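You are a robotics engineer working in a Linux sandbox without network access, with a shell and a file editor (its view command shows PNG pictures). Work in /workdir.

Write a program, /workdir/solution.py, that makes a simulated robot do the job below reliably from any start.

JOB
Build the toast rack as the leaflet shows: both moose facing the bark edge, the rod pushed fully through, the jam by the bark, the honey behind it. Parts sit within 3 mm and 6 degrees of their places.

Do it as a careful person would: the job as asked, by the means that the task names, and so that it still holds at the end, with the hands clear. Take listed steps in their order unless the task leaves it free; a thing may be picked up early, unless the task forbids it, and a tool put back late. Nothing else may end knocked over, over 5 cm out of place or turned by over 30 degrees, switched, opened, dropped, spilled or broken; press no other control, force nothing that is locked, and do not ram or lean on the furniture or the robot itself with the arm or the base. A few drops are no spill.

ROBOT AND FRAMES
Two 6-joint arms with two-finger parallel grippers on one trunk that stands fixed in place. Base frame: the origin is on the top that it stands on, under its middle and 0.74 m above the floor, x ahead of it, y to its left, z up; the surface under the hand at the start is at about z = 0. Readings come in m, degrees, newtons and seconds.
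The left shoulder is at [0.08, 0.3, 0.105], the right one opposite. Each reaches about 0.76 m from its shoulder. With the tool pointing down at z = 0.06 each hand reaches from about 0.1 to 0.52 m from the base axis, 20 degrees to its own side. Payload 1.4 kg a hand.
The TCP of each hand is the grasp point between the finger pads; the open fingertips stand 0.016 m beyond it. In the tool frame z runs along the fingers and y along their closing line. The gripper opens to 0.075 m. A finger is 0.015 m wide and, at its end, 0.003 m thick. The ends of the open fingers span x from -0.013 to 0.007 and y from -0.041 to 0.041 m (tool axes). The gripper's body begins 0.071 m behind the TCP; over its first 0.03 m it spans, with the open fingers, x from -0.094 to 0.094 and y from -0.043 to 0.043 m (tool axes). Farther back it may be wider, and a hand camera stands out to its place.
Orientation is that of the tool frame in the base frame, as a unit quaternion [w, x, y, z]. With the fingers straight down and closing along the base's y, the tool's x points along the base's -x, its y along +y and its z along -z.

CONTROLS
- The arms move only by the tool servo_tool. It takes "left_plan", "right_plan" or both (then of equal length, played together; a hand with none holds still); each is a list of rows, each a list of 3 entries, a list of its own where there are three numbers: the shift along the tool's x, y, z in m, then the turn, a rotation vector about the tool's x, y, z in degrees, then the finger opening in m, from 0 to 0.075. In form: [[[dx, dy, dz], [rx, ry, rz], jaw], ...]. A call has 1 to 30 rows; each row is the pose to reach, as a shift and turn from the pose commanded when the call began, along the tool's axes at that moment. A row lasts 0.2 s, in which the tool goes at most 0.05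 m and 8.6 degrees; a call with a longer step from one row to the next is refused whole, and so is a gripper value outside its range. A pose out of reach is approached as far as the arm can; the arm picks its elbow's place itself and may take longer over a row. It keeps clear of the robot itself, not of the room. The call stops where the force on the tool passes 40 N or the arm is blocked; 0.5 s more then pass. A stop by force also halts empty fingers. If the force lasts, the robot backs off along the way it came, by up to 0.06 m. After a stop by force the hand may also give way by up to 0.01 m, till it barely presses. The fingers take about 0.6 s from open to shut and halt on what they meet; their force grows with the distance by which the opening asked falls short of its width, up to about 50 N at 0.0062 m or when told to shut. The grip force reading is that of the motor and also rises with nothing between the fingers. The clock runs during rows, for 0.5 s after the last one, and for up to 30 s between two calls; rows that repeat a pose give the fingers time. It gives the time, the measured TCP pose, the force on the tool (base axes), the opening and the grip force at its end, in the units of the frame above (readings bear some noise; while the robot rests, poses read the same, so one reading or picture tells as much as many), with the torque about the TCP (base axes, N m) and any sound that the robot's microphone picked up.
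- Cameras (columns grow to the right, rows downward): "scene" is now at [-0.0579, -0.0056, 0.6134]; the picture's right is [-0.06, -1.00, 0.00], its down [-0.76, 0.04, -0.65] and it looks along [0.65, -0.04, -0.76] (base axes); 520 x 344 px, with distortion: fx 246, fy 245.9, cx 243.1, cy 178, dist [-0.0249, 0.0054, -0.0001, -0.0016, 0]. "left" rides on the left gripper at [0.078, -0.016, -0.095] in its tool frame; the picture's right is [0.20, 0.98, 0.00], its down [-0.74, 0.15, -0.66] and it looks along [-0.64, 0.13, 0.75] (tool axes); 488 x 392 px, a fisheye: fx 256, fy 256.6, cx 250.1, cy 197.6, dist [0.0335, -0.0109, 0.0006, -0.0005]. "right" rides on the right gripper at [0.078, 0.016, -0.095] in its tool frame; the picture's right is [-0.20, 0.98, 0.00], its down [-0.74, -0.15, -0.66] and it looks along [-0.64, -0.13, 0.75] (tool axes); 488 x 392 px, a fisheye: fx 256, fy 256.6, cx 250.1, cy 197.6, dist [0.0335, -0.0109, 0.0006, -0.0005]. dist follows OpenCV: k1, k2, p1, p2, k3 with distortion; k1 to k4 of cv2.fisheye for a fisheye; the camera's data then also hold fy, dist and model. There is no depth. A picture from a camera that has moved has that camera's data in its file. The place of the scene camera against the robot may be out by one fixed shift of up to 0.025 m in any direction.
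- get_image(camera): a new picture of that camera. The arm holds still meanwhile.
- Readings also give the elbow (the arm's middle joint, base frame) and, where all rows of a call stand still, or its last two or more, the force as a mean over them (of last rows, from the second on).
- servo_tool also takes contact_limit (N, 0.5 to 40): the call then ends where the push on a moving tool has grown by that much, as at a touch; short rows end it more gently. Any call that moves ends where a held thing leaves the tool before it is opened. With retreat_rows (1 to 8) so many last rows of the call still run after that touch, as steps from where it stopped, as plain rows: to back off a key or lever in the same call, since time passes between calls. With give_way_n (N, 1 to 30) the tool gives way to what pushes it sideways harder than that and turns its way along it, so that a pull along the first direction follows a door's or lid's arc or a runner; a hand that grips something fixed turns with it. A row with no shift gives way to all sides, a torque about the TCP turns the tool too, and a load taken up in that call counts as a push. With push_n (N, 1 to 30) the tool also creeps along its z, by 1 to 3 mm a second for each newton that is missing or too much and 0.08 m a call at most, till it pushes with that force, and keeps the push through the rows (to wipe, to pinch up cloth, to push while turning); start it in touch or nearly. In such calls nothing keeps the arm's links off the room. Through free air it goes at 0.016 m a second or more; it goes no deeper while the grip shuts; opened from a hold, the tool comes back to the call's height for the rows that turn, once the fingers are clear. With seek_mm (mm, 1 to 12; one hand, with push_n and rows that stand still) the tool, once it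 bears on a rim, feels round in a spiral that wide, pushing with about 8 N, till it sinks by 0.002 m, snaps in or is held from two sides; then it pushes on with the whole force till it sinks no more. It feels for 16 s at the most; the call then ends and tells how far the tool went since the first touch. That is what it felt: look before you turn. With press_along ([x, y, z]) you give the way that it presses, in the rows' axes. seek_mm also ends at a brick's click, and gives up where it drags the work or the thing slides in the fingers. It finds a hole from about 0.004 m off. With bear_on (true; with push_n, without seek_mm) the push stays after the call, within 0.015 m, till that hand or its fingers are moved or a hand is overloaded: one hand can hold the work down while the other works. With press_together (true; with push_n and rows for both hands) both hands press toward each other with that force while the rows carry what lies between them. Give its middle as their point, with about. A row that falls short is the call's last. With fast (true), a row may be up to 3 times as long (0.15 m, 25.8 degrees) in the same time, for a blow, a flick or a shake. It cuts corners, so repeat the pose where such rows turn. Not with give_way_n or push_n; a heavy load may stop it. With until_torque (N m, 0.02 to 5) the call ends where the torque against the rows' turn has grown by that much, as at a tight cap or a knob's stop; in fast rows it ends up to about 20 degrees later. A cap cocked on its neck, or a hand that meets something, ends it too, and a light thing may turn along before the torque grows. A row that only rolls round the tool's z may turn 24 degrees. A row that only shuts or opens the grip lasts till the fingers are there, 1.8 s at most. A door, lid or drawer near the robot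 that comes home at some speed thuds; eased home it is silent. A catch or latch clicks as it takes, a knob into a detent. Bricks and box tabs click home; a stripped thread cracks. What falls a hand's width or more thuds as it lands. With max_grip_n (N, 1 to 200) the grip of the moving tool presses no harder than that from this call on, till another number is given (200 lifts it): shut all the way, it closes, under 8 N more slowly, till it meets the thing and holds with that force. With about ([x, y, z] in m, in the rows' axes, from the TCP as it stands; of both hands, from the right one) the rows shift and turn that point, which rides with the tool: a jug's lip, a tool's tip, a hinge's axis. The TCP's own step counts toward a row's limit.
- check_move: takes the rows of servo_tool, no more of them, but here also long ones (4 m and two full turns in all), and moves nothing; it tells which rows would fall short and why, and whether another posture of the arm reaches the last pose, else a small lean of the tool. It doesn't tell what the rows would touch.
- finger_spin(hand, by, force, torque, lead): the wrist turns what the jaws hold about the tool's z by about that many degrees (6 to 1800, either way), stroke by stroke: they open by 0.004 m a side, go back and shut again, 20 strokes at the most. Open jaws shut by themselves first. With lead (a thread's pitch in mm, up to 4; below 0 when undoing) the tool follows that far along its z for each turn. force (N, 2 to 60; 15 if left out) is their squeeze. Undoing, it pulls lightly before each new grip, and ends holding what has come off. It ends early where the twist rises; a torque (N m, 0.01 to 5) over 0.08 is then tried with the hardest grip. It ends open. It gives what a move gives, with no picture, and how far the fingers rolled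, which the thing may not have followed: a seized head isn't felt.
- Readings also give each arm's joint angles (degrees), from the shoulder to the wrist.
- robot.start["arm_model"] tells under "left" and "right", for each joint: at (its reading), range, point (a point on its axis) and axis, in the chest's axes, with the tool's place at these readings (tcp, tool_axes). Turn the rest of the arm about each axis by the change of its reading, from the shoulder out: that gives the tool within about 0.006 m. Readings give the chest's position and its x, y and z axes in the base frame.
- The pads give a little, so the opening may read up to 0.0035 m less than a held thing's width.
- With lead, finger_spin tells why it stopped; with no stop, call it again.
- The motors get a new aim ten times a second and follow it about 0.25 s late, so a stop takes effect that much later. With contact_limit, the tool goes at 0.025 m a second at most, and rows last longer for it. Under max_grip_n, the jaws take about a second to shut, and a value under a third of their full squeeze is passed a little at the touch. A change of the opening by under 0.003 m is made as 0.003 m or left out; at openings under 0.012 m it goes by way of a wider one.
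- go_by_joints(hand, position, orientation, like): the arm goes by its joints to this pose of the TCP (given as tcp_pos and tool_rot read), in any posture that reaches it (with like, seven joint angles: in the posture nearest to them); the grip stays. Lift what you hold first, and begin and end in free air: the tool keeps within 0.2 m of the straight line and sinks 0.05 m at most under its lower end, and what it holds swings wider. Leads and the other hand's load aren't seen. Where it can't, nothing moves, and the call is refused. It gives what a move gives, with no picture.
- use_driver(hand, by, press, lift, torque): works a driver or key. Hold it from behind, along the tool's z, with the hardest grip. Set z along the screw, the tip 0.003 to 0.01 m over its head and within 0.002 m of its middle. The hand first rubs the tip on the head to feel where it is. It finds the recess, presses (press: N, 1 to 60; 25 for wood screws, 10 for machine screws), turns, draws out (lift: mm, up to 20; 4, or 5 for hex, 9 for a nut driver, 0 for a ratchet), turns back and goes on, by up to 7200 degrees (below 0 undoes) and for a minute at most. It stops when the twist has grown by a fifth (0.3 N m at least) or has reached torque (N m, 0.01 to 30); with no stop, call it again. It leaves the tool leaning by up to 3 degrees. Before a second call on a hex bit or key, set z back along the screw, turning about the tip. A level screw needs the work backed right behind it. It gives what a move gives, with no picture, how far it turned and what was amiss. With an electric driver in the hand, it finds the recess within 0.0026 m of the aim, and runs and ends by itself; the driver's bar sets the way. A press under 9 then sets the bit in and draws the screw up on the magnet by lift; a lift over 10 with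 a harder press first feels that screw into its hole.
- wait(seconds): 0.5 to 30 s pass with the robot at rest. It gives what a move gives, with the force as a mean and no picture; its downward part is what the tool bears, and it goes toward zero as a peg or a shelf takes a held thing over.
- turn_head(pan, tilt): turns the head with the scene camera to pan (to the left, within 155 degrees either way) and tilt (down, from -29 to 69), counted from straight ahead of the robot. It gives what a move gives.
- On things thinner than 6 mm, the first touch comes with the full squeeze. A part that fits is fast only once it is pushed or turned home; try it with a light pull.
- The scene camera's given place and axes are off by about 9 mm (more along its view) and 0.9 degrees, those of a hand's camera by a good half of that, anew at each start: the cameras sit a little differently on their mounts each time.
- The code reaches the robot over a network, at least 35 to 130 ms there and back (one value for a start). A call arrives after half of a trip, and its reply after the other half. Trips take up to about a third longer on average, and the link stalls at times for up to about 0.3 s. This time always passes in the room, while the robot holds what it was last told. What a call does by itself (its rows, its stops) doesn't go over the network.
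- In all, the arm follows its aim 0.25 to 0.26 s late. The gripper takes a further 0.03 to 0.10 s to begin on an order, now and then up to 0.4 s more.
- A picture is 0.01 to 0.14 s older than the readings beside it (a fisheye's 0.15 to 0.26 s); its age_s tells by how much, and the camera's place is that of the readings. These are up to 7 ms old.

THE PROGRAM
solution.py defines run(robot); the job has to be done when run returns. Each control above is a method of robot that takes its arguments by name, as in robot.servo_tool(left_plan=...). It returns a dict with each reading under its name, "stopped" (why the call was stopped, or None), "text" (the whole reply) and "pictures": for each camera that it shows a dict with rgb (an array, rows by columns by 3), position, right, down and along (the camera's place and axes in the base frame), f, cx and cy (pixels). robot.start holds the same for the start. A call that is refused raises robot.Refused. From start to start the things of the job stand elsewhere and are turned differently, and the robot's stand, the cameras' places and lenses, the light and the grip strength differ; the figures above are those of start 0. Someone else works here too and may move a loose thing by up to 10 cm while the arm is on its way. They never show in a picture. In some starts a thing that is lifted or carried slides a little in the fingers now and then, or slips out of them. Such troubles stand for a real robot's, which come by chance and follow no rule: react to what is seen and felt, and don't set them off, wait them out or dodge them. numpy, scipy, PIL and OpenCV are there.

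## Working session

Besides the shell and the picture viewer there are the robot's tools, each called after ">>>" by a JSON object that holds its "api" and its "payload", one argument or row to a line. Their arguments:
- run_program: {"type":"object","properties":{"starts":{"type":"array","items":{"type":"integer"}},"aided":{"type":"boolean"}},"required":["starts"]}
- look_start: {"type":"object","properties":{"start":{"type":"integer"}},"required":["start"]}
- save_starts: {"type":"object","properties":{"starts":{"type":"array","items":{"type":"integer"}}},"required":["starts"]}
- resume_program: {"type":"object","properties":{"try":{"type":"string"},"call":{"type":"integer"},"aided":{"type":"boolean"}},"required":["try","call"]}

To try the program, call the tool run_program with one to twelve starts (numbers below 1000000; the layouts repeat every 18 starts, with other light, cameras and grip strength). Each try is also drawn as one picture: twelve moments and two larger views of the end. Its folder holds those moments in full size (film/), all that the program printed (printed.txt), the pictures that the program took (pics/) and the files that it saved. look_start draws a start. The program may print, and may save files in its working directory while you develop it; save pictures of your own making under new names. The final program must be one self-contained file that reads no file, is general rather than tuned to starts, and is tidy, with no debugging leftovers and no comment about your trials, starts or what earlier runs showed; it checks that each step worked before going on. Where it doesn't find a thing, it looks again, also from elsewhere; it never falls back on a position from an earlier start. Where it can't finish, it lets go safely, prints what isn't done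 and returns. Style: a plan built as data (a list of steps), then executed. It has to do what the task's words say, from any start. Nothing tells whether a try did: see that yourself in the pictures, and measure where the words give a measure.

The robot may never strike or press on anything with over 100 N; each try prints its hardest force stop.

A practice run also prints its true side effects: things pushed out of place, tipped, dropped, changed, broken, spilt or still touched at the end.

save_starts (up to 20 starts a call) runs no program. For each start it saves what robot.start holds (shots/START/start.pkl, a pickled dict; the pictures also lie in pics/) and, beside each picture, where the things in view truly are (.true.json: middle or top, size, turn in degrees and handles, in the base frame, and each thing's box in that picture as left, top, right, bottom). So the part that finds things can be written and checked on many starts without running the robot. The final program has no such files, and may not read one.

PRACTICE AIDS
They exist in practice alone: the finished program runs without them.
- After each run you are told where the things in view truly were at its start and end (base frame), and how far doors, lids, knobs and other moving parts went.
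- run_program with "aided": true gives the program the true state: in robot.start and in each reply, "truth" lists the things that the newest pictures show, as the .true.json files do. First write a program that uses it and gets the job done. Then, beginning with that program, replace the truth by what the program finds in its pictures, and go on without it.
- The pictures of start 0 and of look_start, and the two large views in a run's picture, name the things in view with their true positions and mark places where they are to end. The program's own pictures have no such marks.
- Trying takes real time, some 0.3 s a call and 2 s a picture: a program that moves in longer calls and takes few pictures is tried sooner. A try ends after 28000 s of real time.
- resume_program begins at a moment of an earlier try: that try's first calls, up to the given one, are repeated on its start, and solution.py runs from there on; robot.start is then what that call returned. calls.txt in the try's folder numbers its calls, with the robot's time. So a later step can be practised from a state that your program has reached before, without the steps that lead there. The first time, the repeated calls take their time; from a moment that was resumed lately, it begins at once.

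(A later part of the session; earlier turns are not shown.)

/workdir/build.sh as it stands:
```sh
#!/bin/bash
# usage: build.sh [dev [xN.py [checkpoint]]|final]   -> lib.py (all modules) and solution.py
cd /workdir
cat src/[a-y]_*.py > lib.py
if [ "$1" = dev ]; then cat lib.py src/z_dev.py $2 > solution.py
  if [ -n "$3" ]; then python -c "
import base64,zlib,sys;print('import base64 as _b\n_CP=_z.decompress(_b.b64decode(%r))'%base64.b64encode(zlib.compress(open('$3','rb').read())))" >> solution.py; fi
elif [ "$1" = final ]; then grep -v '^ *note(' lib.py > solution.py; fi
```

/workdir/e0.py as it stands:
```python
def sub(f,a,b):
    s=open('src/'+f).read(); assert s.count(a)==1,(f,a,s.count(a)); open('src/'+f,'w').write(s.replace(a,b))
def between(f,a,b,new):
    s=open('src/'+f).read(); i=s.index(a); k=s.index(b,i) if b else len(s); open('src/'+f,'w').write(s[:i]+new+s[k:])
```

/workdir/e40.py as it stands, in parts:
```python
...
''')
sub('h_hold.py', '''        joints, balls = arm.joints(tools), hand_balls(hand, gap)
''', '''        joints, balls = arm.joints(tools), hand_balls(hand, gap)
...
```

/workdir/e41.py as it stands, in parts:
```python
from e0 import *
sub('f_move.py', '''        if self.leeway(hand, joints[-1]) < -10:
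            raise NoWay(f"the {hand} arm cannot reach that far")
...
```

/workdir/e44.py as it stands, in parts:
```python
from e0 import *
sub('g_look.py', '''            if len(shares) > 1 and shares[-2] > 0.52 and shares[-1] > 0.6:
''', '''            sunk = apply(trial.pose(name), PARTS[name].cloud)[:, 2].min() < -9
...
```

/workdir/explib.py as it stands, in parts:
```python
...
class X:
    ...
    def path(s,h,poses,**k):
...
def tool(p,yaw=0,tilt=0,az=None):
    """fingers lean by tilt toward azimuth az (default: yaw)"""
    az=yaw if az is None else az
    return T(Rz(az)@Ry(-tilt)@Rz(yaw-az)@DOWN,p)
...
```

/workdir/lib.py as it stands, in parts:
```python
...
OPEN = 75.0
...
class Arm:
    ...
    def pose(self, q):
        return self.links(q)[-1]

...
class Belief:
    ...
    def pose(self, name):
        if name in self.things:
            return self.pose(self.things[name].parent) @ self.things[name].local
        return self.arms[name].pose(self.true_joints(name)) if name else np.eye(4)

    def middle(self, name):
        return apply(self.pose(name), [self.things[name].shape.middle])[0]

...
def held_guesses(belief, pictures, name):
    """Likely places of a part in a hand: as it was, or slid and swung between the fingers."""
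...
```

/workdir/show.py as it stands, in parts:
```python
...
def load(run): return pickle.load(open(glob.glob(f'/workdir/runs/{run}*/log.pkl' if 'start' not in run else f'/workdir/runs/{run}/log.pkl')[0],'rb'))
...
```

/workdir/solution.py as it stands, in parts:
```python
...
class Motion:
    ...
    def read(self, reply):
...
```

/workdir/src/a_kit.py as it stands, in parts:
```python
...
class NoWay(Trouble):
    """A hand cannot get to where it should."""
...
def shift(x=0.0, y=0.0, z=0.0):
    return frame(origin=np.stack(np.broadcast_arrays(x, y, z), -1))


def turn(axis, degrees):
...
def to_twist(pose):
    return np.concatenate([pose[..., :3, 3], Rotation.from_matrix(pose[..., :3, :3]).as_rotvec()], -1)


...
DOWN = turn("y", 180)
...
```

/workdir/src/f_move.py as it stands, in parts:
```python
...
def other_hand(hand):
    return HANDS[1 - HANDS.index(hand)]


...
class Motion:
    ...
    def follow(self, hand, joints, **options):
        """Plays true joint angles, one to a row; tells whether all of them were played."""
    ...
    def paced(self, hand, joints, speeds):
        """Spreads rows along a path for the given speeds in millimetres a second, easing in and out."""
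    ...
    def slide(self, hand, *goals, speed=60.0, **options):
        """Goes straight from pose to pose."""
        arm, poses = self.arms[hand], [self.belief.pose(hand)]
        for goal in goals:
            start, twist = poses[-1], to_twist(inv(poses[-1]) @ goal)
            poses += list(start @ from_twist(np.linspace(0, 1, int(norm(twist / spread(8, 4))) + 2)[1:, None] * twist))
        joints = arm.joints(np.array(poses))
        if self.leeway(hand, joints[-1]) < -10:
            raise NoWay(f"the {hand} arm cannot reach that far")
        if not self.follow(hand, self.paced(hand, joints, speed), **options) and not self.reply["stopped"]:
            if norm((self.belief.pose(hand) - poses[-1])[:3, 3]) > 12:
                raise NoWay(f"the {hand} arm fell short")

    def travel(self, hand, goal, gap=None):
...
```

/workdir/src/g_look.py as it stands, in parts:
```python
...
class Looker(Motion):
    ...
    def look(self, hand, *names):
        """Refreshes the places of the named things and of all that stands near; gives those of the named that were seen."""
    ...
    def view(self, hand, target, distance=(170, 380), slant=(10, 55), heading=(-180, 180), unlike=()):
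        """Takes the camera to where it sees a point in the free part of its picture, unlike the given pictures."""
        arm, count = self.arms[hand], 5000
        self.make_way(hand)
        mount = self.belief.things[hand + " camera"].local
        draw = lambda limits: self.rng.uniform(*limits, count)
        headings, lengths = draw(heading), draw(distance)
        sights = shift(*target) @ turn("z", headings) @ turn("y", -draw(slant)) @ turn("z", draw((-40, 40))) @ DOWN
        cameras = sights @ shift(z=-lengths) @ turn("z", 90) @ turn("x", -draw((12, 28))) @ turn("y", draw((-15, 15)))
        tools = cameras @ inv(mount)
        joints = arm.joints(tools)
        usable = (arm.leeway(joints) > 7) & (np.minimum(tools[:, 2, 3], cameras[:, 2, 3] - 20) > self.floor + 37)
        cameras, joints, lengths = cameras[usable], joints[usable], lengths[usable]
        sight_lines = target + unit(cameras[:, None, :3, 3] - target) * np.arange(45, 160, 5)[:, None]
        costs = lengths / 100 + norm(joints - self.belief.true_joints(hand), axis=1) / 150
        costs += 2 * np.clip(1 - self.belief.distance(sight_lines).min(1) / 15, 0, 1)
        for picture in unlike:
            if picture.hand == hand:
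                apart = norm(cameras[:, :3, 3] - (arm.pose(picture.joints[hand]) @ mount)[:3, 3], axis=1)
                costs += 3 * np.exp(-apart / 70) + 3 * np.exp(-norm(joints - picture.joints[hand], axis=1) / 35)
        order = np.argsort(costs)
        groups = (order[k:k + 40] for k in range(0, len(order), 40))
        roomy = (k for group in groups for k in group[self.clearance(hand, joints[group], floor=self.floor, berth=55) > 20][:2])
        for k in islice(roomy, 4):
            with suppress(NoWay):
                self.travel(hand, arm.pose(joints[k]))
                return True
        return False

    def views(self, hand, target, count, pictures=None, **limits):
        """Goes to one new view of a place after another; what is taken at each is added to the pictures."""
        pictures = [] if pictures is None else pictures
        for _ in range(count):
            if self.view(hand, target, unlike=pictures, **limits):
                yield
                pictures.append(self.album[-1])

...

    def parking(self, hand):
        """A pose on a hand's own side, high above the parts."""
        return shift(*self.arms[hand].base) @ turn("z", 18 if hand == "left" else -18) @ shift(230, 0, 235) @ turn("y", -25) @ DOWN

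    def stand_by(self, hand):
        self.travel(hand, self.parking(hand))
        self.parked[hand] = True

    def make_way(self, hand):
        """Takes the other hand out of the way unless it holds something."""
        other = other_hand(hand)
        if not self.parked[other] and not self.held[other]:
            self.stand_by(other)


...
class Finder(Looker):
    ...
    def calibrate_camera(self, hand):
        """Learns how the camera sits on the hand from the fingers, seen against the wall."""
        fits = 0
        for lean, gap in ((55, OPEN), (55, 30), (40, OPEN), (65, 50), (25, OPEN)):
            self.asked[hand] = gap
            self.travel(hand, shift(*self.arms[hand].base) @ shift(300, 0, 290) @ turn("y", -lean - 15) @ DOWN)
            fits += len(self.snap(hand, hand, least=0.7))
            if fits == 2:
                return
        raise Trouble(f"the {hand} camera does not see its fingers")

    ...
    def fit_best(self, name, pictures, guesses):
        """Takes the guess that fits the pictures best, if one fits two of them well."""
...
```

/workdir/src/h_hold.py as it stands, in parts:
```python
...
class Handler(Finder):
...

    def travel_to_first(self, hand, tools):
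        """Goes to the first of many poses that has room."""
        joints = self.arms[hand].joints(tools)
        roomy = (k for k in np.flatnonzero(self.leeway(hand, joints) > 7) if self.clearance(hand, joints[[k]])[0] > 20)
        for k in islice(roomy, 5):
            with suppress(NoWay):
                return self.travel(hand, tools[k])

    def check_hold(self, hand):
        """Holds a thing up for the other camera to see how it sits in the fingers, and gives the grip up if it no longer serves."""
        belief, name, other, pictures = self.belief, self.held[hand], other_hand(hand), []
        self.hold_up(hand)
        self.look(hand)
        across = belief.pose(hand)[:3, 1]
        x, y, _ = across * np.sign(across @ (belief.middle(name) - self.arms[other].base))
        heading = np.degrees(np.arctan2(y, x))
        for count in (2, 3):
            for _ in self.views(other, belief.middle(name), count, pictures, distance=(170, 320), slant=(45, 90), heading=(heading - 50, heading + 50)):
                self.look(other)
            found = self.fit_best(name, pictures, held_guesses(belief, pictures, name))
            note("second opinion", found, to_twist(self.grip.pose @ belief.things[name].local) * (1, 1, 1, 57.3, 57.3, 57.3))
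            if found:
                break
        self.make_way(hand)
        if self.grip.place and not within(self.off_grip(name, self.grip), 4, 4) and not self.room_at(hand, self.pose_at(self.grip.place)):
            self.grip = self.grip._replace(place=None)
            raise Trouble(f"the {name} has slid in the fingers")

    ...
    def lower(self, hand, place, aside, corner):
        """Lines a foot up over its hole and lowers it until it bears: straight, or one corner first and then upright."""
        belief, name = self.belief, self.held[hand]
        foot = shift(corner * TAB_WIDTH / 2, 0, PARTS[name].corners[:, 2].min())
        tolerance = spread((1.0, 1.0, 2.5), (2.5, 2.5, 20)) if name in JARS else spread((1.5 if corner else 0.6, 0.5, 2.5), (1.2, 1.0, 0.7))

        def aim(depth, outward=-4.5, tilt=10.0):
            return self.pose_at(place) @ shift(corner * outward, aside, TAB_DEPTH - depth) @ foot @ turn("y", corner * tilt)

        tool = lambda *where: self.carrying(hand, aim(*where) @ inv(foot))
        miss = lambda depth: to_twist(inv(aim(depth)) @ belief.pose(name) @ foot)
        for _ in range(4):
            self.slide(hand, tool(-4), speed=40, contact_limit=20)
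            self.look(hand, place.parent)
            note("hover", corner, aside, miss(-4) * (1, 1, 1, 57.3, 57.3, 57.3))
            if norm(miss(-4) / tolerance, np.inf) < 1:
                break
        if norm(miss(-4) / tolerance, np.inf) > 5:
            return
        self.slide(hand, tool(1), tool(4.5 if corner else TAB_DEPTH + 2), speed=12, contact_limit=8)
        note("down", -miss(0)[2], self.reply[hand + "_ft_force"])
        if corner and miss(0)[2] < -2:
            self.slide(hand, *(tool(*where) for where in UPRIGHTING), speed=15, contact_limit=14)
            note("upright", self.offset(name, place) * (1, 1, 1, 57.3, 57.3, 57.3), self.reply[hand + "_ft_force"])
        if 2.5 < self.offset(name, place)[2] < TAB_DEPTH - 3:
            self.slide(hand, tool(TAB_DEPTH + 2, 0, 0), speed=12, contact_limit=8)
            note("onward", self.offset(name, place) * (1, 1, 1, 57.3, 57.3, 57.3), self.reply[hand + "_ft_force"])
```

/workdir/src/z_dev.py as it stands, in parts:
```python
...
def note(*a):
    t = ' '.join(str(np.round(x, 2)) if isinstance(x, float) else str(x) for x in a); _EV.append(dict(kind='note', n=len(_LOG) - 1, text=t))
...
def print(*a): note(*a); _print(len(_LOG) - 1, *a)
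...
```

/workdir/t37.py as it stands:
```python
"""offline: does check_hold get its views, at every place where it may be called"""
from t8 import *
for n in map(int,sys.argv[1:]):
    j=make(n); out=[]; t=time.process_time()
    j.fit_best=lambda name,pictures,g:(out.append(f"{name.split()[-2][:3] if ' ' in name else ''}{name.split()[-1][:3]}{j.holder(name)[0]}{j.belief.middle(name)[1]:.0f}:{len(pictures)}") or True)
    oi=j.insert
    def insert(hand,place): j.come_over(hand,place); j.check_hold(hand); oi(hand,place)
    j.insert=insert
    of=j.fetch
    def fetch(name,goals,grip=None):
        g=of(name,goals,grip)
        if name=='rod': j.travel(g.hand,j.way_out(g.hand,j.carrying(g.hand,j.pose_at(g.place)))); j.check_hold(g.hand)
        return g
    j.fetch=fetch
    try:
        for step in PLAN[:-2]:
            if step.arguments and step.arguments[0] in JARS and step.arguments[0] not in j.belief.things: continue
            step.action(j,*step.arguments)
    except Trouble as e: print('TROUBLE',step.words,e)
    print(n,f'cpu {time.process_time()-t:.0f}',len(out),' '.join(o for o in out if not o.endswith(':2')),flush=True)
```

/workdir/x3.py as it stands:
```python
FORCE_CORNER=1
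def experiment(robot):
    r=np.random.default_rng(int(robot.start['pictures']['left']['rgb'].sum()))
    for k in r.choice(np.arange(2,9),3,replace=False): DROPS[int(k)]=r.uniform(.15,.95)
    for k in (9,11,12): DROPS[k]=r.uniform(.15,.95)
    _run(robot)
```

```bash
cd /workdir && cat > e45.py <<'EOF'
from e0 import *
between('h_hold.py', '    def travel_to_first', '    def travel_to_first', '''    def hold_out(self, hand):
        """Brings what a hand holds toward the middle, where the other hand can get all round it."""
        swing, out, up, lean = self.rng.uniform((10, 260, 190, 0), (45, 380, 260, 50), (300, 4)).T
        self.make_way(hand)
        self.travel_to_first(hand, self.from_base(hand, -swing, out, up, lean))

''')
between('h_hold.py', '        belief, name, other, pictures = self.belief, self.held[hand], other_hand(hand), []', '        self.make_way(hand)\n        if self.grip.place and not within', '''        belief, name, other = self.belief, self.held[hand], other_hand(hand)
        for present, count in ((self.hold_up, 2), (self.hold_out, 3), (self.hold_out, 3)):
            present(hand)
            self.look(hand)
            across, pictures = belief.pose(hand)[:3, 1], []
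            x, y, _ = across * np.sign(across @ (belief.middle(name) - self.arms[other].base))
            heading = np.degrees(np.arctan2(y, x))
            for _ in self.views(other, belief.middle(name), count, pictures, distance=(170, 320), slant=(45, 90), heading=(heading - 50, heading + 50)):
                self.look(other)
            found = len(pictures) > 1 and self.fit_best(name, pictures, held_guesses(belief, pictures, name))
            note("second opinion", found, len(pictures), to_twist(self.grip.pose @ belief.things[name].local) * (1, 1, 1, 57.3, 57.3, 57.3))
            if found:
                break
''')
between('g_look.py', '    def parking', '    def stand_by', '''    def from_base(self, hand, swing, out, up, lean):
        """A tool pose in the plane of an arm that is swung toward its own side."""
        return shift(*self.arms[hand].base) @ turn("z", swing if hand == "left" else -swing) @ shift(out, 0, up) @ turn("y", -lean) @ DOWN

    def parking(self, hand):
        return self.from_base(hand, 18, 230, 235, 25)

''')
sub('g_look.py', '''    def stand_by(self, hand):
''', '''    def stand_by(self, hand):
        """Takes a hand to its own side, high above the parts."""
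''')
sub('g_look.py', 'shift(*self.arms[hand].base) @ shift(300, 0, 290) @ turn("y", -lean - 15) @ DOWN)', 'self.from_base(hand, 0, 300, 290, lean))')
sub('g_look.py', '((55, OPEN), (55, 30), (40, OPEN), (65, 50), (25, OPEN))', '((70, OPEN), (70, 30), (55, OPEN), (80, 50), (40, OPEN))')
sub('f_move.py', '''        """Goes straight from pose to pose."""''', '''        """Goes straight from pose to pose; tells whether it got there without a stop."""''')
sub('f_move.py', '''        if not self.follow(hand, self.paced(hand, joints, speed), **options) and not self.reply["stopped"]:
            if norm((self.belief.pose(hand) - poses[-1])[:3, 3]) > 12:
                raise NoWay(f"the {hand} arm fell short")
''', '''        played = self.follow(hand, self.paced(hand, joints, speed), **options)
        if not played and not self.reply["stopped"] and norm((self.belief.pose(hand) - poses[-1])[:3, 3]) > 12:
            raise NoWay(f"the {hand} arm fell short")
        return played
''')
sub('h_hold.py', '''            self.slide(hand, tool(-4), speed=40, contact_limit=20)
''', '''            free = self.slide(hand, tool(-4), speed=40, contact_limit=20)
''')
sub('h_hold.py', '''            if norm(miss(-4) / tolerance, np.inf) < 1:
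                break
''', '''            if norm(miss(-4) / tolerance, np.inf) < 1 or not free and norm(miss(-4)[:3]) > 10:
                break
''')
EOF
python e45.py && ./build.sh && grep -n "^def shift" -A8 src/a_kit.py; sed -i 's/^    oi=j.insert/    lib.note=lambda *a:(a[0]=="second opinion" and not a[1] and out.append("-"))\n    oi=j.insert/' t37.py; (python t37.py 1 2 3 11 7 > t8a.txt 2>&1 &) ; python t37.py 5 6 12 13 15 > t8b.txt 2>&1; sleep 15; cat t8a.txt t8b.txt
```

```text
39:def shift(x=0.0, y=0.0, z=0.0):
40-    return frame(origin=np.stack(np.broadcast_arrays(x, y, z), -1))
41-
42-
43-def turn(axis, degrees):
44-    angle = np.radians(degrees)
45-    i, j = {"x": (1, 2), "y": (2, 0), "z": (0, 1)}[axis]
46-    pose = frame(origin=np.zeros(np.shape(angle) + (3,)))
47-    pose[..., i, i] = pose[..., j, j] = np.cos(angle)
1 cpu 25 12 - medfirr-233:3
2 cpu 26 12 - medfirr-250:3
3 cpu 28 12 - talfirl207:3
11 cpu 23 11 
7 cpu 26 11 
5 cpu 27 13 - medfirr-180:3 - jaml101:3
6 cpu 28 12 - talfirl217:3
12 cpu 23 12 - talfirl190:3
13 cpu 32 12 - jaml190:3
15 cpu 26 12 - talfirl206:3
```

```bash
cd /workdir && ./build.sh dev x3.py && python -c "import ast;ast.parse(open('solution.py').read())"
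```

```text
(no output)
```

>>> {"api": "run_program", "payload": {
  "starts": [106,107,108,109,110,111],
  "aided": true
}}

```text
start 106: the program ran to its end; ended at 1300 s after 741 calls; force stops 0; side effects: none; picture: runs/029_start106/film.png
truly, at the start (base frame, m): slotted maple block middle [0.338, 0.009, 0.017], turned -84.0 degrees; moose end panel middle [0.349, 0.337, 0.065], turned -90.0 degrees; small fir divider middle [0.329, -0.215, 0.058], turned -88.0 degrees; medium fir divider middle [0.414, -0.211, 0.068], turned -88.0 degrees; tall fir divider middle [0.435, 0.221, 0.078], turned -90.0 degrees; medium fir divider middle [0.419, -0.327, 0.068], turned -88.0 degrees; small fir divider middle [0.334, -0.331, 0.058], turned -88.0 degrees; moose end panel middle [0.35, 0.221, 0.065], turned -90.0 degrees; brass tie rod middle [0.233, -0.277, 0.027], turned -88.0 degrees; mini jam jar middle [0.298, 0.361, 0.035], turned 76.0 degrees; mini honey jar middle [0.172, 0.194, 0.022], turned -96.0 degrees; moose parts board middle [0.345, 0.279, 0.013], turned -90.0 degrees; fir parts board middle [0.327, -0.273, 0.014], turned -88.0 degrees; leaflet middle [0.605, 0.007, 0.133], turned -90.0 degrees; cracker pack middle [0.28, -0.637, 0.011], turned -88.0 degrees; marshmallow pack middle [0.18, -0.653, 0.012], turned -94.0 degrees
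truly, at the end (base frame, m): slotted maple block middle [0.338, 0.009, 0.017], turned -84.0 degrees; moose end panel middle [0.335, 0.051, 0.073], turned 6.0 degrees; small fir divider middle [0.348, -0.078, 0.066], turned 6.0 degrees; medium fir divider middle [0.345, -0.052, 0.076], turned -174.0 degrees; tall fir divider middle [0.343, -0.026, 0.086], turned 6.0 degrees; medium fir divider middle [0.34, 0.0, 0.076], turned -174.0 degrees; small fir divider middle [0.338, 0.025, 0.066], turned 6.0 degrees; moose end panel middle [0.35, -0.104, 0.073], turned 6.0 degrees; brass tie rod middle [0.343, -0.032, 0.044], turned -85.0 degrees; mini jam jar middle [0.302, 0.102, 0.045], turned 79.0 degrees; mini honey jar middle [0.359, 0.108, 0.045], turned 42.0 degrees; moose parts board middle [0.348, 0.278, 0.013], turned -89.0 degrees; fir parts board middle [0.327, -0.273, 0.014], turned -88.0 degrees; cracker pack middle [0.28, -0.637, 0.011], turned -88.0 degrees; marshmallow pack middle [0.18, -0.653, 0.012], turned -94.0 degrees; milk chocolate middle [0.095, -0.655, 0.008], turned -87.0 degrees
145 DROP first small fir [ 322.4 -118.6   99.7]
145 Setback at 'set a small fir into slot 6': the first small fir slipped out of the right hand
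177 Setback at 'set a small fir into slot 6': the left hand found no clear way
272 DROP second medium fir [381.6 -51.6 140.8]
272 Setback at 'set a medium fir into slot 3': the second medium fir slipped out of the right hand
394 DROP tall fir [447.7  55.8 189.4]
394 Setback at 'set the tall fir into slot 4': the tall fir slipped out of the left hand
413 Setback at 'set the tall fir into slot 4': no grip picks the tall fir up
524 DROP rod [ 283.7 -265.2   53.7]
524 Setback at 'thread the rod through the panels': the rod slipped out of the right hand
616 DROP jam [307.4 180.4  74.8]
616 Setback at 'set the jam into the well by the bark': the jam slipped out of the left hand
661 Setback at 'set the honey into the well behind it': the right arm fell short
680 DROP honey [168.6 186.7  49.5]
680 Setback at 'set the honey into the well behind it': row 1 steps farther than a row can; nothing moved
740 The toast rack is built.
cpu 145 calls 741 time 1300

start 107: the program ran to its end; ended at 1354 s after 818 calls; force stops 0; side effects: none; picture: runs/029_start107/film.png
truly, at the start (base frame, m): slotted maple block middle [0.303, 0.013, 0.017], turned -92.0 degrees; moose end panel middle [0.338, 0.357, 0.065], turned -90.0 degrees; small fir divider middle [0.336, -0.209, 0.058], turned -96.0 degrees; medium fir divider middle [0.421, -0.219, 0.068], turned -96.0 degrees; tall fir divider middle [0.422, 0.241, 0.078], turned -90.0 degrees; medium fir divider middle [0.408, -0.334, 0.068], turned -96.0 degrees; small fir divider middle [0.323, -0.325, 0.058], turned -96.0 degrees; moose end panel middle [0.337, 0.241, 0.065], turned -90.0 degrees; brass tie rod middle [0.231, -0.256, 0.027], turned -96.0 degrees; mini jam jar middle [0.479, 0.292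, 0.025], turned 141.0 degrees; mini honey jar middle [0.455, 0.014, 0.025], turned 64.0 degrees; moose parts board middle [0.333, 0.299, 0.013], turned -90.0 degrees; fir parts board middle [0.325, -0.267, 0.014], turned -96.0 degrees; leaflet middle [0.6, -0.003, 0.133], turned -90.0 degrees; cracker pack middle [0.28, -0.637, 0.011], turned -88.0 degrees
truly, at the end (base frame, m): slotted maple block middle [0.303, 0.013, 0.017], turned -92.0 degrees; moose end panel middle [0.306, 0.056, 0.073], turned -2.0 degrees; small fir divider middle [0.305, 0.03, 0.066], turned 178.0 degrees; medium fir divider middle [0.303, -0.048, 0.076], turned 178.0 degrees; tall fir divider middle [0.304, -0.022, 0.086], turned -2.0 degrees; medium fir divider middle [0.304, 0.004, 0.076], turned 178.0 degrees; small fir divider middle [0.302, -0.074, 0.066], turned 178.0 degrees; moose end panel middle [0.301, -0.1, 0.073], turned -2.0 degrees; brass tie rod middle [0.304, -0.028, 0.044], turned -92.0 degrees; mini jam jar middle [0.278, 0.111, 0.045], turned 71.0 degrees; mini honey jar middle [0.337, 0.109, 0.045], turned 93.0 degrees; fir parts board middle [0.325, -0.267, 0.014], turned -96.0 degrees; moose parts board middle [0.333, 0.299, 0.013], turned -90.0 degrees; cracker pack middle [0.28, -0.637, 0.011], turned -88.0 degrees; marshmallow pack middle [0.18, -0.653, 0.012], turned -94.0 degrees; milk chocolate middle [0.095, -0.655, 0.008], turned -87.0 degrees
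99 DROP first moose [378.8 274.4 116.6]
99 Setback at 'set a moose into slot 1, facing the bark': the first moose slipped out of the left hand
206 DROP second small fir [ 347.7 -132.5  149. ]
206 Setback at 'set a small fir into slot 2': the second small fir slipped out of the right hand
233 Setback at 'set a small fir into slot 2': the fingers missed the second small fir
284 Setback at 'set a small fir into slot 6': no grip picks the second small fir up
414 DROP tall fir [345.6 -33.5 185.8]
414 Setback at 'set the tall fir into slot 4': the tall fir slipped out of the right hand
432 Setback at 'set the tall fir into slot 4': no grip picks the tall fir up
550 DROP rod [ 278.7 -238.9   57.7]
550 Setback at 'thread the rod through the panels': the rod slipped out of the right hand
702 DROP jam [339.5 127.2  87.9]
702 Setback at 'set the jam into the well by the bark': the jam slipped out of the left hand
755 DROP honey [395.5  41.9 119. ]
755 Setback at 'set the honey into the well behind it': the honey slipped out of the left hand
818 The toast rack is built.
cpu 151 calls 819 time 1354

start 108: the program ran to its end; ended at 1329 s after 749 calls; force stops 0; side effects: toast rod is still touched; picture: runs/029_start108/film.png
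truly, at the start (base frame, m): slotted maple block middle [0.34, -0.002, 0.017], turned -85.0 degrees; moose end panel middle [0.346, 0.351, 0.065], turned -87.0 degrees; small fir divider middle [0.34, -0.219, 0.058], turned -86.0 degrees; medium fir divider middle [0.425, -0.214, 0.068], turned -86.0 degrees; tall fir divider middle [0.437, 0.24, 0.078], turned -87.0 degrees; medium fir divider middle [0.432, -0.33, 0.068], turned -86.0 degrees; small fir divider middle [0.347, -0.335, 0.058], turned -86.0 degrees; moose end panel middle [0.352, 0.236, 0.065], turned -87.0 degrees; brass tie rod middle [0.244, -0.284, 0.027], turned -86.0 degrees; mini jam jar middle [0.177, 0.186, 0.025], turned -101.0 degrees; mini honey jar middle [0.299, 0.381, 0.035], turned -130.0 degrees; moose parts board middle [0.344, 0.293, 0.013], turned -87.0 degrees; fir parts board middle [0.339, -0.278, 0.014], turned -86.0 degrees; leaflet middle [0.597, 0.001, 0.133], turned -91.0 degrees; cracker pack middle [0.28, -0.637, 0.011], turned -88.0 degrees; marshmallow pack middle [0.18, -0.653, 0.012], turned -94.0 degrees
truly, at the end (base frame, m): slotted maple block middle [0.328, 0.101, 0.017], turned -87.0 degrees; moose end panel middle [0.327, 0.143, 0.073], turned 3.0 degrees; small fir divider middle [0.335, 0.017, 0.066], turned -177.0 degrees; medium fir divider middle [0.333, 0.04, 0.076], turned -177.0 degrees; tall fir divider middle [0.332, 0.066, 0.086], turned 3.0 degrees; medium fir divider middle [0.33, 0.092, 0.076], turned -177.0 degrees; small fir divider middle [0.329, 0.118, 0.066], turned -177.0 degrees; moose end panel middle [0.322, 0.005, 0.085], turned 1.0 degrees; brass tie rod middle [0.339, 0.382, 0.235], turned 18.0 degrees; mini jam jar middle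 [0.177, 0.186, 0.025], turned -101.0 degrees; mini honey jar middle [0.296, 0.436, 0.035], turned -129.0 degrees; moose parts board middle [0.342, 0.35, 0.013], turned -87.0 degrees; fir parts board middle [0.345, -0.276, 0.014], turned -85.0 degrees; cracker pack middle [0.28, -0.637, 0.011], turned -88.0 degrees; marshmallow pack middle [0.18, -0.653, 0.012], turned -94.0 degrees; milk chocolate middle [0.095, -0.655, 0.008], turned -87.0 degrees
120 DROP second small fir [ 409.  -296.4  187.2]
120 Setback at 'set a small fir into slot 2': the second small fir slipped out of the right hand
221 Setback at 'set a small fir into slot 6': the first small fir was not where it had been
261 DROP second medium fir [375.2 -28.4 123.8]
261 Setback at 'set a medium fir into slot 3': the second medium fir slipped out of the right hand
288 Setback at 'set a medium fir into slot 3': the fingers missed the second medium fir
404 DROP tall fir [373.  -20.9 155.8]
404 Setback at 'set the tall fir into slot 4': row 1 steps farther than a row can; nothing moved
507 DROP rod [ 346.7 -248.1   56.8]
507 Setback at 'thread the rod through the panels': the rod slipped out of the right hand
534 Setback at 'thread the rod through the panels': the fingers missed the rod
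548 Setback at 'thread the rod through the panels': the fingers missed the rod
657 Setback at 'thread the rod through the panels': the rod missed the holes
697 Setback at 'thread the rod through the panels': the fingers missed the rod
714 Setback at 'thread the rod through the panels': the fingers missed the rod
728 Setback at 'thread the rod through the panels': the fingers missed the rod
742 Setback at 'thread the rod through the panels': the fingers missed the rod
748 Not done: thread the rod through the panels; push the rod home; set the jam into the well by the bark; set the honey into the well behind it; look the rack over; take the hands away
cpu 201 calls 749 time 1329

start 109: the program ran to its end; ended at 1866 s after 1058 calls; force stops 0; side effects: none; picture: runs/029_start109/film.png
truly, at the start (base frame, m): slotted maple block middle [0.275, 0.168, 0.017], turned -97.0 degrees; moose end panel middle [0.29, 0.498, 0.065], turned -90.0 degrees; small fir divider middle [0.271, -0.069, 0.058], turned -96.0 degrees; medium fir divider middle [0.356, -0.078, 0.068], turned -96.0 degrees; tall fir divider middle [0.375, 0.382, 0.078], turned -90.0 degrees; medium fir divider middle [0.344, -0.193, 0.068], turned -96.0 degrees; small fir divider middle [0.259, -0.184, 0.058], turned -96.0 degrees; moose end panel middle [0.29, 0.382, 0.065], turned -90.0 degrees; brass tie rod middle [0.166, -0.116, 0.027], turned -96.0 degrees; mini jam jar middle [0.222, 0.419, 0.035], turned 60.0 degrees; mini honey jar middle [0.434, 0.419, 0.029], turned -171.0 degrees; moose parts board middle [0.285, 0.44, 0.013], turned -90.0 degrees; fir parts board middle [0.26, -0.126, 0.014], turned -96.0 degrees; cracker pack middle [0.23, -0.487, 0.011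], turned -88.0 degrees; brown pizza box left lid wing middle [0.333, -0.612, 0.002], turned to 0.0 degrees (shut 90.0, open 0.0); marshmallow pack middle [0.13, -0.503, 0.012], turned -94.0 degrees
truly, at the end (base frame, m): slotted maple block middle [0.275, 0.168, 0.017], turned -97.0 degrees; moose end panel middle [0.263, 0.056, 0.073], turned -7.0 degrees; small fir divider middle [0.278, 0.184, 0.066], turned -8.0 degrees; medium fir divider middle [0.269, 0.107, 0.076], turned -7.0 degrees; tall fir divider middle [0.272, 0.133, 0.086], turned 173.0 degrees; medium fir divider middle [0.275, 0.159, 0.076], turned -7.0 degrees; small fir divider middle [0.266, 0.082, 0.066], turned 173.0 degrees; moose end panel middle [0.282, 0.21, 0.073], turned -7.0 degrees; brass tie rod middle [0.272, 0.127, 0.044], turned -97.0 degrees; mini jam jar middle [0.259, 0.268, 0.045], turned 55.0 degrees; mini honey jar middle [0.309, 0.255, 0.05], turned 176.0 degrees; moose parts board middle [0.285, 0.44, 0.013], turned -90.0 degrees; cracker pack middle [0.23, -0.487, 0.011], turned -88.0 degrees; marshmallow pack middle [0.13, -0.503, 0.012], turned -94.0 degrees; brown pizza box left back ear middle [0.226, -0.602, 0.002], turned to 0.0 degrees (shut 90.0, open 0.0); fir parts board middle [0.26, -0.126, 0.014], turned -96.0 degrees
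truly, parts that move: brown pizza box left lid wing turns from 90 (shut) to 0 (open) degrees: 0 at the start, 0 to 0 on the way, 0 at the end; brown pizza box left back ear turns from 90 (shut) to 0 (open) degrees: 0 at the start, 0 to 0 on the way, 0 at the end
99 DROP second moose [268.9 307.4 110. ]
99 Setback at 'set a moose into slot 1, facing the bark': the second moose slipped out of the left hand
333 Setback at 'set a moose into slot 1, facing the bark': the second moose was not where it had been
359 Setback at 'set a moose into slot 1, facing the bark': the second moose was not where it had been
465 DROP first small fir [284.1 -16.3  94. ]
465 Setback at 'set a small fir into slot 2': the first small fir slipped out of the left hand
599 DROP tall fir [357.7 140.1 153.2]
599 Setback at 'set the tall fir into slot 4': the tall fir slipped out of the left hand
738 DROP rod [222.5 -78.1  51.7]
738 Setback at 'thread the rod through the panels': the rod slipped out of the right hand
836 DROP jam [239.3 343.3 100.9]
836 Setback at 'set the jam into the well by the bark': the jam slipped out of the left hand
948 DROP honey [319.4 277.7 108. ]
948 Setback at 'set the honey into the well behind it': the honey slipped out of the left hand
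966 Setback at 'set the honey into the well behind it': no grip picks the honey up
984 Setback at 'set the honey into the well behind it': no grip picks the honey up
1002 Setback at 'set the honey into the well behind it': no grip picks the honey up
1020 Setback at 'set the honey into the well behind it': no grip picks the honey up
1038 Setback at 'set the honey into the well behind it': no grip picks the honey up
1056 Setback at 'set the honey into the well behind it': no grip picks the honey up
1058 Not done: set the honey into the well behind it; look the rack over; take the hands away
cpu 307 calls 1059 time 1866

start 110: the program ran to its end; ended at 1426 s after 860 calls; force stops 0; side effects: none; picture: runs/029_start110/film.png
truly, at the start (base frame, m): slotted maple block middle [0.318, 0.212, 0.017], turned -90.0 degrees; moose end panel middle [0.35, 0.544, 0.065], turned -91.0 degrees; small fir divider middle [0.321, -0.018, 0.058], turned -95.0 degrees; medium fir divider middle [0.405, -0.026, 0.068], turned -95.0 degrees; tall fir divider middle [0.432, 0.426, 0.078], turned -91.0 degrees; medium fir divider middle [0.394, -0.142, 0.068], turned -95.0 degrees; small fir divider middle [0.31, -0.134, 0.058], turned -95.0 degrees; moose end panel middle [0.347, 0.428, 0.065], turned -91.0 degrees; brass tie rod middle [0.216, -0.067, 0.027], turned -95.0 degrees; mini jam jar middle [0.253, 0.457, 0.035], turned -166.0 degrees; mini honey jar middle [0.347, 0.63, 0.025], turned 108.0 degrees; cracker pack middle [0.28, -0.437, 0.011], turned -88.0 degrees; moose parts board middle [0.343, 0.486, 0.013], turned -91.0 degrees; fir parts board middle [0.31, -0.076, 0.014], turned -95.0 degrees; marshmallow pack middle [0.18, -0.453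, 0.012], turned -94.0 degrees; brown pizza box left lid wing middle [0.383, -0.562, 0.002], turned to 0.0 degrees (shut 90.0, open 0.0)
truly, at the end (base frame, m): slotted maple block middle [0.318, 0.212, 0.017], turned -90.0 degrees; moose end panel middle [0.319, 0.099, 0.073], turned 0.0 degrees; small fir divider middle [0.319, 0.125, 0.066], turned 0.0 degrees; medium fir divider middle [0.319, 0.151, 0.076], turned 180.0 degrees; tall fir divider middle [0.319, 0.177, 0.086], turned 180.0 degrees; medium fir divider middle [0.319, 0.203, 0.076], turned 180.0 degrees; small fir divider middle [0.319, 0.228, 0.066], turned 0.0 degrees; moose end panel middle [0.319, 0.254, 0.073], turned 0.0 degrees; brass tie rod middle [0.319, 0.171, 0.044], turned -90.0 degrees; mini jam jar middle [0.29, 0.309, 0.045], turned -130.0 degrees; mini honey jar middle [0.348, 0.309, 0.045], turned 27.0 degrees; cracker pack middle [0.28, -0.437, 0.011], turned -88.0 degrees; marshmallow pack middle [0.18, -0.453, 0.012], turned -94.0 degrees; moose parts board middle [0.343, 0.486, 0.013], turned -91.0 degrees; brown pizza box left back ear middle [0.276, -0.552, 0.002], turned to 0.0 degrees (shut 90.0, open 0.0); milk chocolate middle [0.095, -0.455, 0.008], turned -87.0 degrees
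truly, parts that move: brown pizza box left lid wing turns from 90 (shut) to 0 (open) degrees: 0 at the start, 0 to 0 on the way, 0 at the end; brown pizza box left back ear turns from 90 (shut) to 0 (open) degrees: 0 at the start, 0 to 0 on the way, 0 at the end; brown pizza box left side turns from 90 (shut) to 0 (open) degrees: 0 at the start, 0 to 0 on the way, 0 at the end
188 DROP second medium fir [428.1 -51.6 164.9]
188 Setback at 'set a medium fir into slot 3': the second medium fir slipped out of the left hand
215 Setback at 'set a medium fir into slot 3': the fingers missed the second medium fir
244 Setback at 'set a medium fir into slot 3': the fingers missed the second medium fir
273 Setback at 'set a medium fir into slot 3': the fingers missed the second medium fir
382 DROP first medium fir [438.5   0.8 144. ]
382 Setback at 'set a medium fir into slot 5': the first medium fir slipped out of the left hand
476 Setback at 'set the tall fir into slot 4': the tall fir slipped out of the left hand
538 DROP first moose [413.5 520.5 129.3]
538 Setback at 'set a moose into slot 7, facing the bark': the first moose slipped out of the left hand
596 DROP rod [294.5 -33.1  61.4]
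596 Setback at 'thread the rod through the panels': the rod slipped out of the right hand
693 DROP jam [247.4 441.6  63.7]
693 Setback at 'set the jam into the well by the bark': the jam slipped out of the left hand
749 DROP honey [371.3 519.3  82. ]
749 Setback at 'set the honey into the well behind it': the honey slipped out of the left hand
860 The toast rack is built.
cpu 150 calls 861 time 1426

start 111: the program ran to its end; ended at 1579 s after 889 calls; force stops 0; side effects: none; picture: runs/029_start111/film.png
truly, at the start (base frame, m): slotted maple block middle [0.319, 0.113, 0.017], turned -84.0 degrees; moose end panel middle [0.34, 0.448, 0.065], turned -90.0 degrees; small fir divider middle [0.357, -0.111, 0.058], turned -94.0 degrees; medium fir divider middle [0.442, -0.116, 0.068], turned -94.0 degrees; tall fir divider middle [0.425, 0.332, 0.078], turned -90.0 degrees; medium fir divider middle [0.435, -0.232, 0.068], turned -94.0 degrees; small fir divider middle [0.35, -0.227, 0.058], turned -94.0 degrees; moose end panel middle [0.34, 0.332, 0.065], turned -90.0 degrees; brass tie rod middle [0.255, -0.163, 0.027], turned -94.0 degrees; mini jam jar middle [0.433, 0.216, 0.025], turned 3.0 degrees; mini honey jar middle [0.175, 0.459, 0.025], turned -84.0 degrees; fir parts board middle [0.349, -0.169, 0.014], turned -94.0 degrees; moose parts board middle [0.335, 0.39, 0.013], turned -90.0 degrees; leaflet middle [0.597, 0.085, 0.133], turned -89.0 degrees; cracker pack middle [0.28, -0.537, 0.011], turned -88.0 degrees; marshmallow pack middle [0.18, -0.553, 0.012], turned -94.0 degrees
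truly, at the end (base frame, m): slotted maple block middle [0.319, 0.114, 0.017], turned -84.0 degrees; moose end panel middle [0.315, 0.156, 0.073], turned 7.0 degrees; small fir divider middle [0.318, 0.13, 0.066], turned 6.0 degrees; medium fir divider middle [0.327, 0.053, 0.076], turned -174.0 degrees; tall fir divider middle [0.324, 0.079, 0.086], turned -174.0 degrees; medium fir divider middle [0.321, 0.105, 0.076], turned -174.0 degrees; small fir divider middle [0.33, 0.027, 0.066], turned -174.0 degrees; moose end panel middle [0.332, 0.001, 0.073], turned 6.0 degrees; brass tie rod middle [0.324, 0.073, 0.044], turned -84.0 degrees; mini jam jar middle [0.282, 0.209, 0.045], turned -40.0 degrees; mini honey jar middle [0.34, 0.213, 0.045], turned -158.0 degrees; moose parts board middle [0.334, 0.39, 0.013], turned -90.0 degrees; cracker pack middle [0.28, -0.537, 0.011], turned -88.0 degrees; marshmallow pack middle [0.18, -0.553, 0.012], turned -94.0 degrees; fir parts board middle [0.35, -0.168, 0.014], turned -93.0 degrees; milk chocolate middle [0.095, -0.555, 0.008], turned -87.0 degrees
truly, parts that move: brown pizza box left lid wing turns from 90 (shut) to 0 (open) degrees: 0 at the start, 0 to 0 on the way, 0 at the end; brown pizza box left side turns from 90 (shut) to 0 (open) degrees: 0 at the start, 0 to 0 on the way, 0 at the end; brown pizza box left back ear turns from 90 (shut) to 0 (open) degrees: 0 at the start, 0 to 0 on the way, 0 at the end; brown pizza box back wall turns from 90 (shut) to 0 (open) degrees: -0 at the start, -0 to -0 on the way, -0 at the end
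101 DROP first moose [365.6 402.5 111.2]
101 Setback at 'set a moose into slot 1, facing the bark': row 1 steps farther than a row can; nothing moved
118 Setback at 'set a moose into slot 1, facing the bark': the first moose has slid in the fingers
202 DROP first small fir [346.7  42.3 113. ]
202 Setback at 'set a small fir into slot 2': the first small fir slipped out of the left hand
333 DROP first medium fir [459.1 -95.1 100.8]
333 Setback at 'set a medium fir into slot 5': the first medium fir slipped out of the right hand
503 DROP rod [ 351.5 -122.9   58.3]
503 Setback at 'thread the rod through the panels': the rod slipped out of the right hand
598 DROP jam [330.1 225.9  82.6]
598 Setback at 'set the jam into the well by the bark': the jam slipped out of the left hand
644 Setback at 'set the jam into the well by the bark': the fingers missed the jam
706 Setback at 'set the jam into the well by the bark': the jam was not where it had been
713 Setback at 'set the jam into the well by the bark': the right arm fell short
721 Setback at 'set the jam into the well by the bark': the left hand found no clear way
830 DROP honey [336.9 267.2  94.7]
830 Setback at 'set the honey into the well behind it': the honey slipped out of the left hand
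888 The toast rack is built.
cpu 151 calls 889 time 1578
```

```bash
cd /workdir && python show.py 029_start108 notes | sed -n '/^507 /,$p' | cut -c1-200 | head -70; python - <<'EOF'
import sys; sys.path.insert(0,'/workdir')
from show import *
D=load('029_start108'); last={}
for n,(name,k,r) in enumerate(D['log']):
    for t in r.get('truth',[]):
        if 'block' in t['name'] or 'moose parts' in t['name']:
            c=np.array(t['centre'])*1000
            if t['name'] not in last or np.linalg.norm(c-last[t['name']])>3: print(n,t['name'],c.round()); last[t['name']]=c
EOF
```

```text
507 # DROP rod [ 346.7 -248.1   56.8]
507 # Setback at 'thread the rod through the panels': the rod slipped out of the right hand
525 # loose rod [ 359.7 -233.6   25. ] True [ 349.8 -247.4   32.9] [-0.1 -0.  -1. ] [-0.1  1.  -0. ] None
525 # take rod 0.99 right [ -1.   -5.7 -12.6] [0.2 1.  0.3] 18.0 block
529 # before ['rod']
532 # at ['rod'] [-0.8  0.3 -0.8 -0.  -0.1 -0.1]
533 # shut 25.4
534 # Setback at 'thread the rod through the panels': the fingers missed the rod
540 # take rod 0.95 right [ -1.   -5.7 -12.6] [0.2 1.  0.3] 18.0 block
543 # before ['rod']
546 # at ['rod'] [-0.5 -1.1 -0.2 -0.1 -0.3  0.2]
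547 # shut 25.4
548 # Setback at 'thread the rod through the panels': the fingers missed the rod
554 # take rod 0.27 right [ -2.9  -7.9 -18.1] [0.3 0.7 0.6] 18.0 block
557 # before ['rod']
560 # at ['rod'] [-0.8 -0.4 -0.7 -0.   0.1 -0.1]
561 # shut 17.6
573 # helper ['block', 'second moose', 'rod', 'block', 'second moose', 'rod']
576 # rod [-0.5  2.6 -0.2 -0.3 -0.2  0.2]
579 # rod [-0.9  1.5  0.1 -0.4 -0.3 -0. ]
582 # rod [-0.  -0.3  1.2 -0.  -0.  -0.3]
586 # rod 20 14.81 [2.1, -7.0, -0.2]
589 # rod 50 49.51 [0.0, -5.0, -0.5]
592 # rod 82 80.09 [1.6, -6.9, -0.3]
595 # rod 115 115.68 [2.3, -5.6, -0.8]
599 # left [] [  0.    0.  -56.3  -0.    0.   -0. ]
657 # loose rod [337.3  10.   46.1] True [352.1 -46.1  35.3] [-0.4 -0.2  0.9] [ 0.3 -1.  -0.1] None
657 # Setback at 'thread the rod through the panels': the rod missed the holes
659 # take rod 0.02 left [ 2.  11.4 71.9] [-0.2 -1.   0.3] 7.6 None
664 # before []
679 # before []
682 # at [] [-1.2 -0.8 -2.3  0.2 -0.  -0.2]
683 # shut 6.8
685 # pass (array([ 345.8, -107.9,  186.4]), array([ -5.4,   2. , -12.6]), array([ 0.9, -0.3,  0.3]), 'block')
692 # before []
695 # at [] [-0.6  0.2 -1.3  0.3  0.1  0.3]
696 # shut 0.0
697 # Setback at 'thread the rod through the panels': the fingers missed the rod
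699 # pass (array([333.1,  35.5, 218.2]), array([ -5.4,   2. , -12.6]), array([ 0.9, -0.3,  0.3]), 'block')
706 # before []
709 # at [] [ 0.6  2.6 -1.  -0.4  0.2  0.3]
712 # at [] [ 0.3  0.1  0.1  0.   0.3 -0.2]
713 # shut 0.0
714 # Setback at 'thread the rod through the panels': the fingers missed the rod
716 # pass (array([440.8, 181.1, 151.2]), array([ -5. ,  -2.9, -12.6]), array([0.8, 0.5, 0.3]), 'block')
723 # before []
726 # at [] [ 1.2  1.4 -1.  -0.1  0.1  0.1]
727 # shut 0.0
728 # Setback at 'thread the rod through the panels': the fingers missed the rod
730 # pass (array([293.9, 214.3, 251.2]), array([ -5.8,   0. , -12.6]), array([1. , 0. , 0.3]), 'block')
737 # before []
740 # at [] [-1.6  0.1 -0.1  0.  -0.   0.4]
741 # shut 0.0
742 # Setback at 'thread the rod through the panels': the fingers missed the rod
744 # STOP  ['left hand out of reach, approached as far as the arm can']
748 # Not done: thread the rod through the panels; push the rod home; set the jam into the well by the bark; set the honey into the well behind it; look the rack over; take the hands away
0 slotted maple block [340.  -2.  17.]
0 moose parts board [344. 293.  13.]
584 slotted maple block [339.   7.  17.]
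587 slotted maple block [335.  40.  17.]
590 slotted maple block [331.  69.  17.]
590 moose parts board [343. 318.  13.]
593 slotted maple block [328. 101.  17.]
593 moose parts board [342. 350.  13.]
```

```bash
cd /workdir && python show.py 029_start108 range 561 600 | cut -c1-170 | head -60; python - <<'EOF'
import sys; sys.path.insert(0,'/workdir')
from show import *
D=load('029_start108')
print([(n,k['camera']) for n,(name,k,r) in enumerate(D['log']) if name=='get_image' and 560<n<600])
for n in (560,565,570,573,582,586,589,592,595,599):
    for t in D['log'][n][2].get('truth',[]):
        if 'rod' in t['name'] or ('moose end' in t['name'] and t['centre'][1]<0.03): print(n,{k:v for k,v in t.items() if k!='box'})
EOF
```

```text
[(566, 'right'), (570, 'left'), (573, 'left'), (576, 'left'), (579, 'left'), (582, 'left'), (586, 'right'), (589, 'right'), (592, 'right'), (595, 'right'), (599, 'right')]
560 {'name': 'moose end panel', 'centre': [0.35, -0.116, 0.073], 'size': [0.08, 0.006, 0.104], 'yaw': 5.0, 'tilt': 0, 'foot_top_z': [0.021, 0.124]}
560 {'name': 'brass tie rod', 'centre': [0.342, -0.254, 0.032], 'size': [0.194, 0.019, 0.019], 'yaw': -85.0, 'tilt': 31, 'foot_top_z': [0.017, 0.048]}
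565 {'name': 'moose end panel', 'centre': [0.35, -0.116, 0.073], 'size': [0.08, 0.006, 0.104], 'yaw': 5.0, 'tilt': 0, 'foot_top_z': [0.021, 0.124]}
565 {'name': 'brass tie rod', 'centre': [0.359, -0.24, 0.055], 'size': [0.194, 0.019, 0.019], 'yaw': -86.0, 'tilt': 34, 'foot_top_z': [0.039, 0.07]}
570 {'name': 'moose end panel', 'centre': [0.35, -0.116, 0.073], 'size': [0.08, 0.006, 0.104], 'yaw': 5.0, 'tilt': 0, 'foot_top_z': [0.021, 0.124]}
570 {'name': 'brass tie rod', 'centre': [0.36, -0.235, 0.043], 'size': [0.194, 0.019, 0.019], 'yaw': -86.0, 'tilt': 34, 'foot_top_z': [0.027, 0.058]}
573 {'name': 'moose end panel', 'centre': [0.35, -0.116, 0.073], 'size': [0.08, 0.006, 0.104], 'yaw': 5.0, 'tilt': 0, 'foot_top_z': [0.021, 0.124]}
573 {'name': 'brass tie rod', 'centre': [0.36, -0.235, 0.042], 'size': [0.194, 0.019, 0.019], 'yaw': -86.0, 'tilt': 34, 'foot_top_z': [0.027, 0.058]}
582 {'name': 'moose end panel', 'centre': [0.35, -0.116, 0.073], 'size': [0.08, 0.006, 0.104], 'yaw': 5.0, 'tilt': 0, 'foot_top_z': [0.021, 0.124]}
582 {'name': 'brass tie rod', 'centre': [0.361, -0.22, 0.045], 'size': [0.194, 0.019, 0.019], 'yaw': -86.0, 'tilt': 33, 'foot_top_z': [0.031, 0.059]}
586 {'name': 'moose end panel', 'centre': [0.35, -0.1, 0.073], 'size': [0.08, 0.006, 0.104], 'yaw': 5.0, 'tilt': 8, 'foot_top_z': [0.021, 0.125]}
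586 {'name': 'brass tie rod', 'centre': [0.363, -0.203, 0.044], 'size': [0.194, 0.019, 0.019], 'yaw': -86.0, 'tilt': 33, 'foot_top_z': [0.03, 0.058]}
589 {'name': 'moose end panel', 'centre': [0.346, -0.065, 0.073], 'size': [0.08, 0.006, 0.104], 'yaw': 6.0, 'tilt': 9, 'foot_top_z': [0.021, 0.125]}
589 {'name': 'brass tie rod', 'centre': [0.357, -0.168, 0.049], 'size': [0.194, 0.019, 0.019], 'yaw': -86.0, 'tilt': 34, 'foot_top_z': [0.033, 0.064]}
592 {'name': 'moose end panel', 'centre': [0.339, -0.034, 0.074], 'size': [0.08, 0.006, 0.104], 'yaw': 4.0, 'tilt': 13, 'foot_top_z': [0.023, 0.126]}
592 {'name': 'brass tie rod', 'centre': [0.352, -0.138, 0.048], 'size': [0.194, 0.019, 0.019], 'yaw': -85.0, 'tilt': 34, 'foot_top_z': [0.031, 0.065]}
595 {'name': 'moose end panel', 'centre': [0.335, 0.005, 0.076], 'size': [0.08, 0.006, 0.104], 'yaw': 4.0, 'tilt': 21, 'foot_top_z': [0.026, 0.126]}
595 {'name': 'brass tie rod', 'centre': [0.348, -0.103, 0.051], 'size': [0.194, 0.019, 0.019], 'yaw': -85.0, 'tilt': 34, 'foot_top_z': [0.033, 0.068]}
599 {'name': 'moose end panel', 'centre': [0.336, -0.012, 0.073], 'size': [0.08, 0.006, 0.104], 'yaw': 3.0, 'tilt': 0, 'foot_top_z': [0.021, 0.124]}
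599 {'name': 'brass tie rod', 'centre': [0.363, -0.109, 0.029], 'size': [0.194, 0.019, 0.019], 'yaw': -76.0, 'tilt': 135, 'foot_top_z': [0.006, 0.053]}
```

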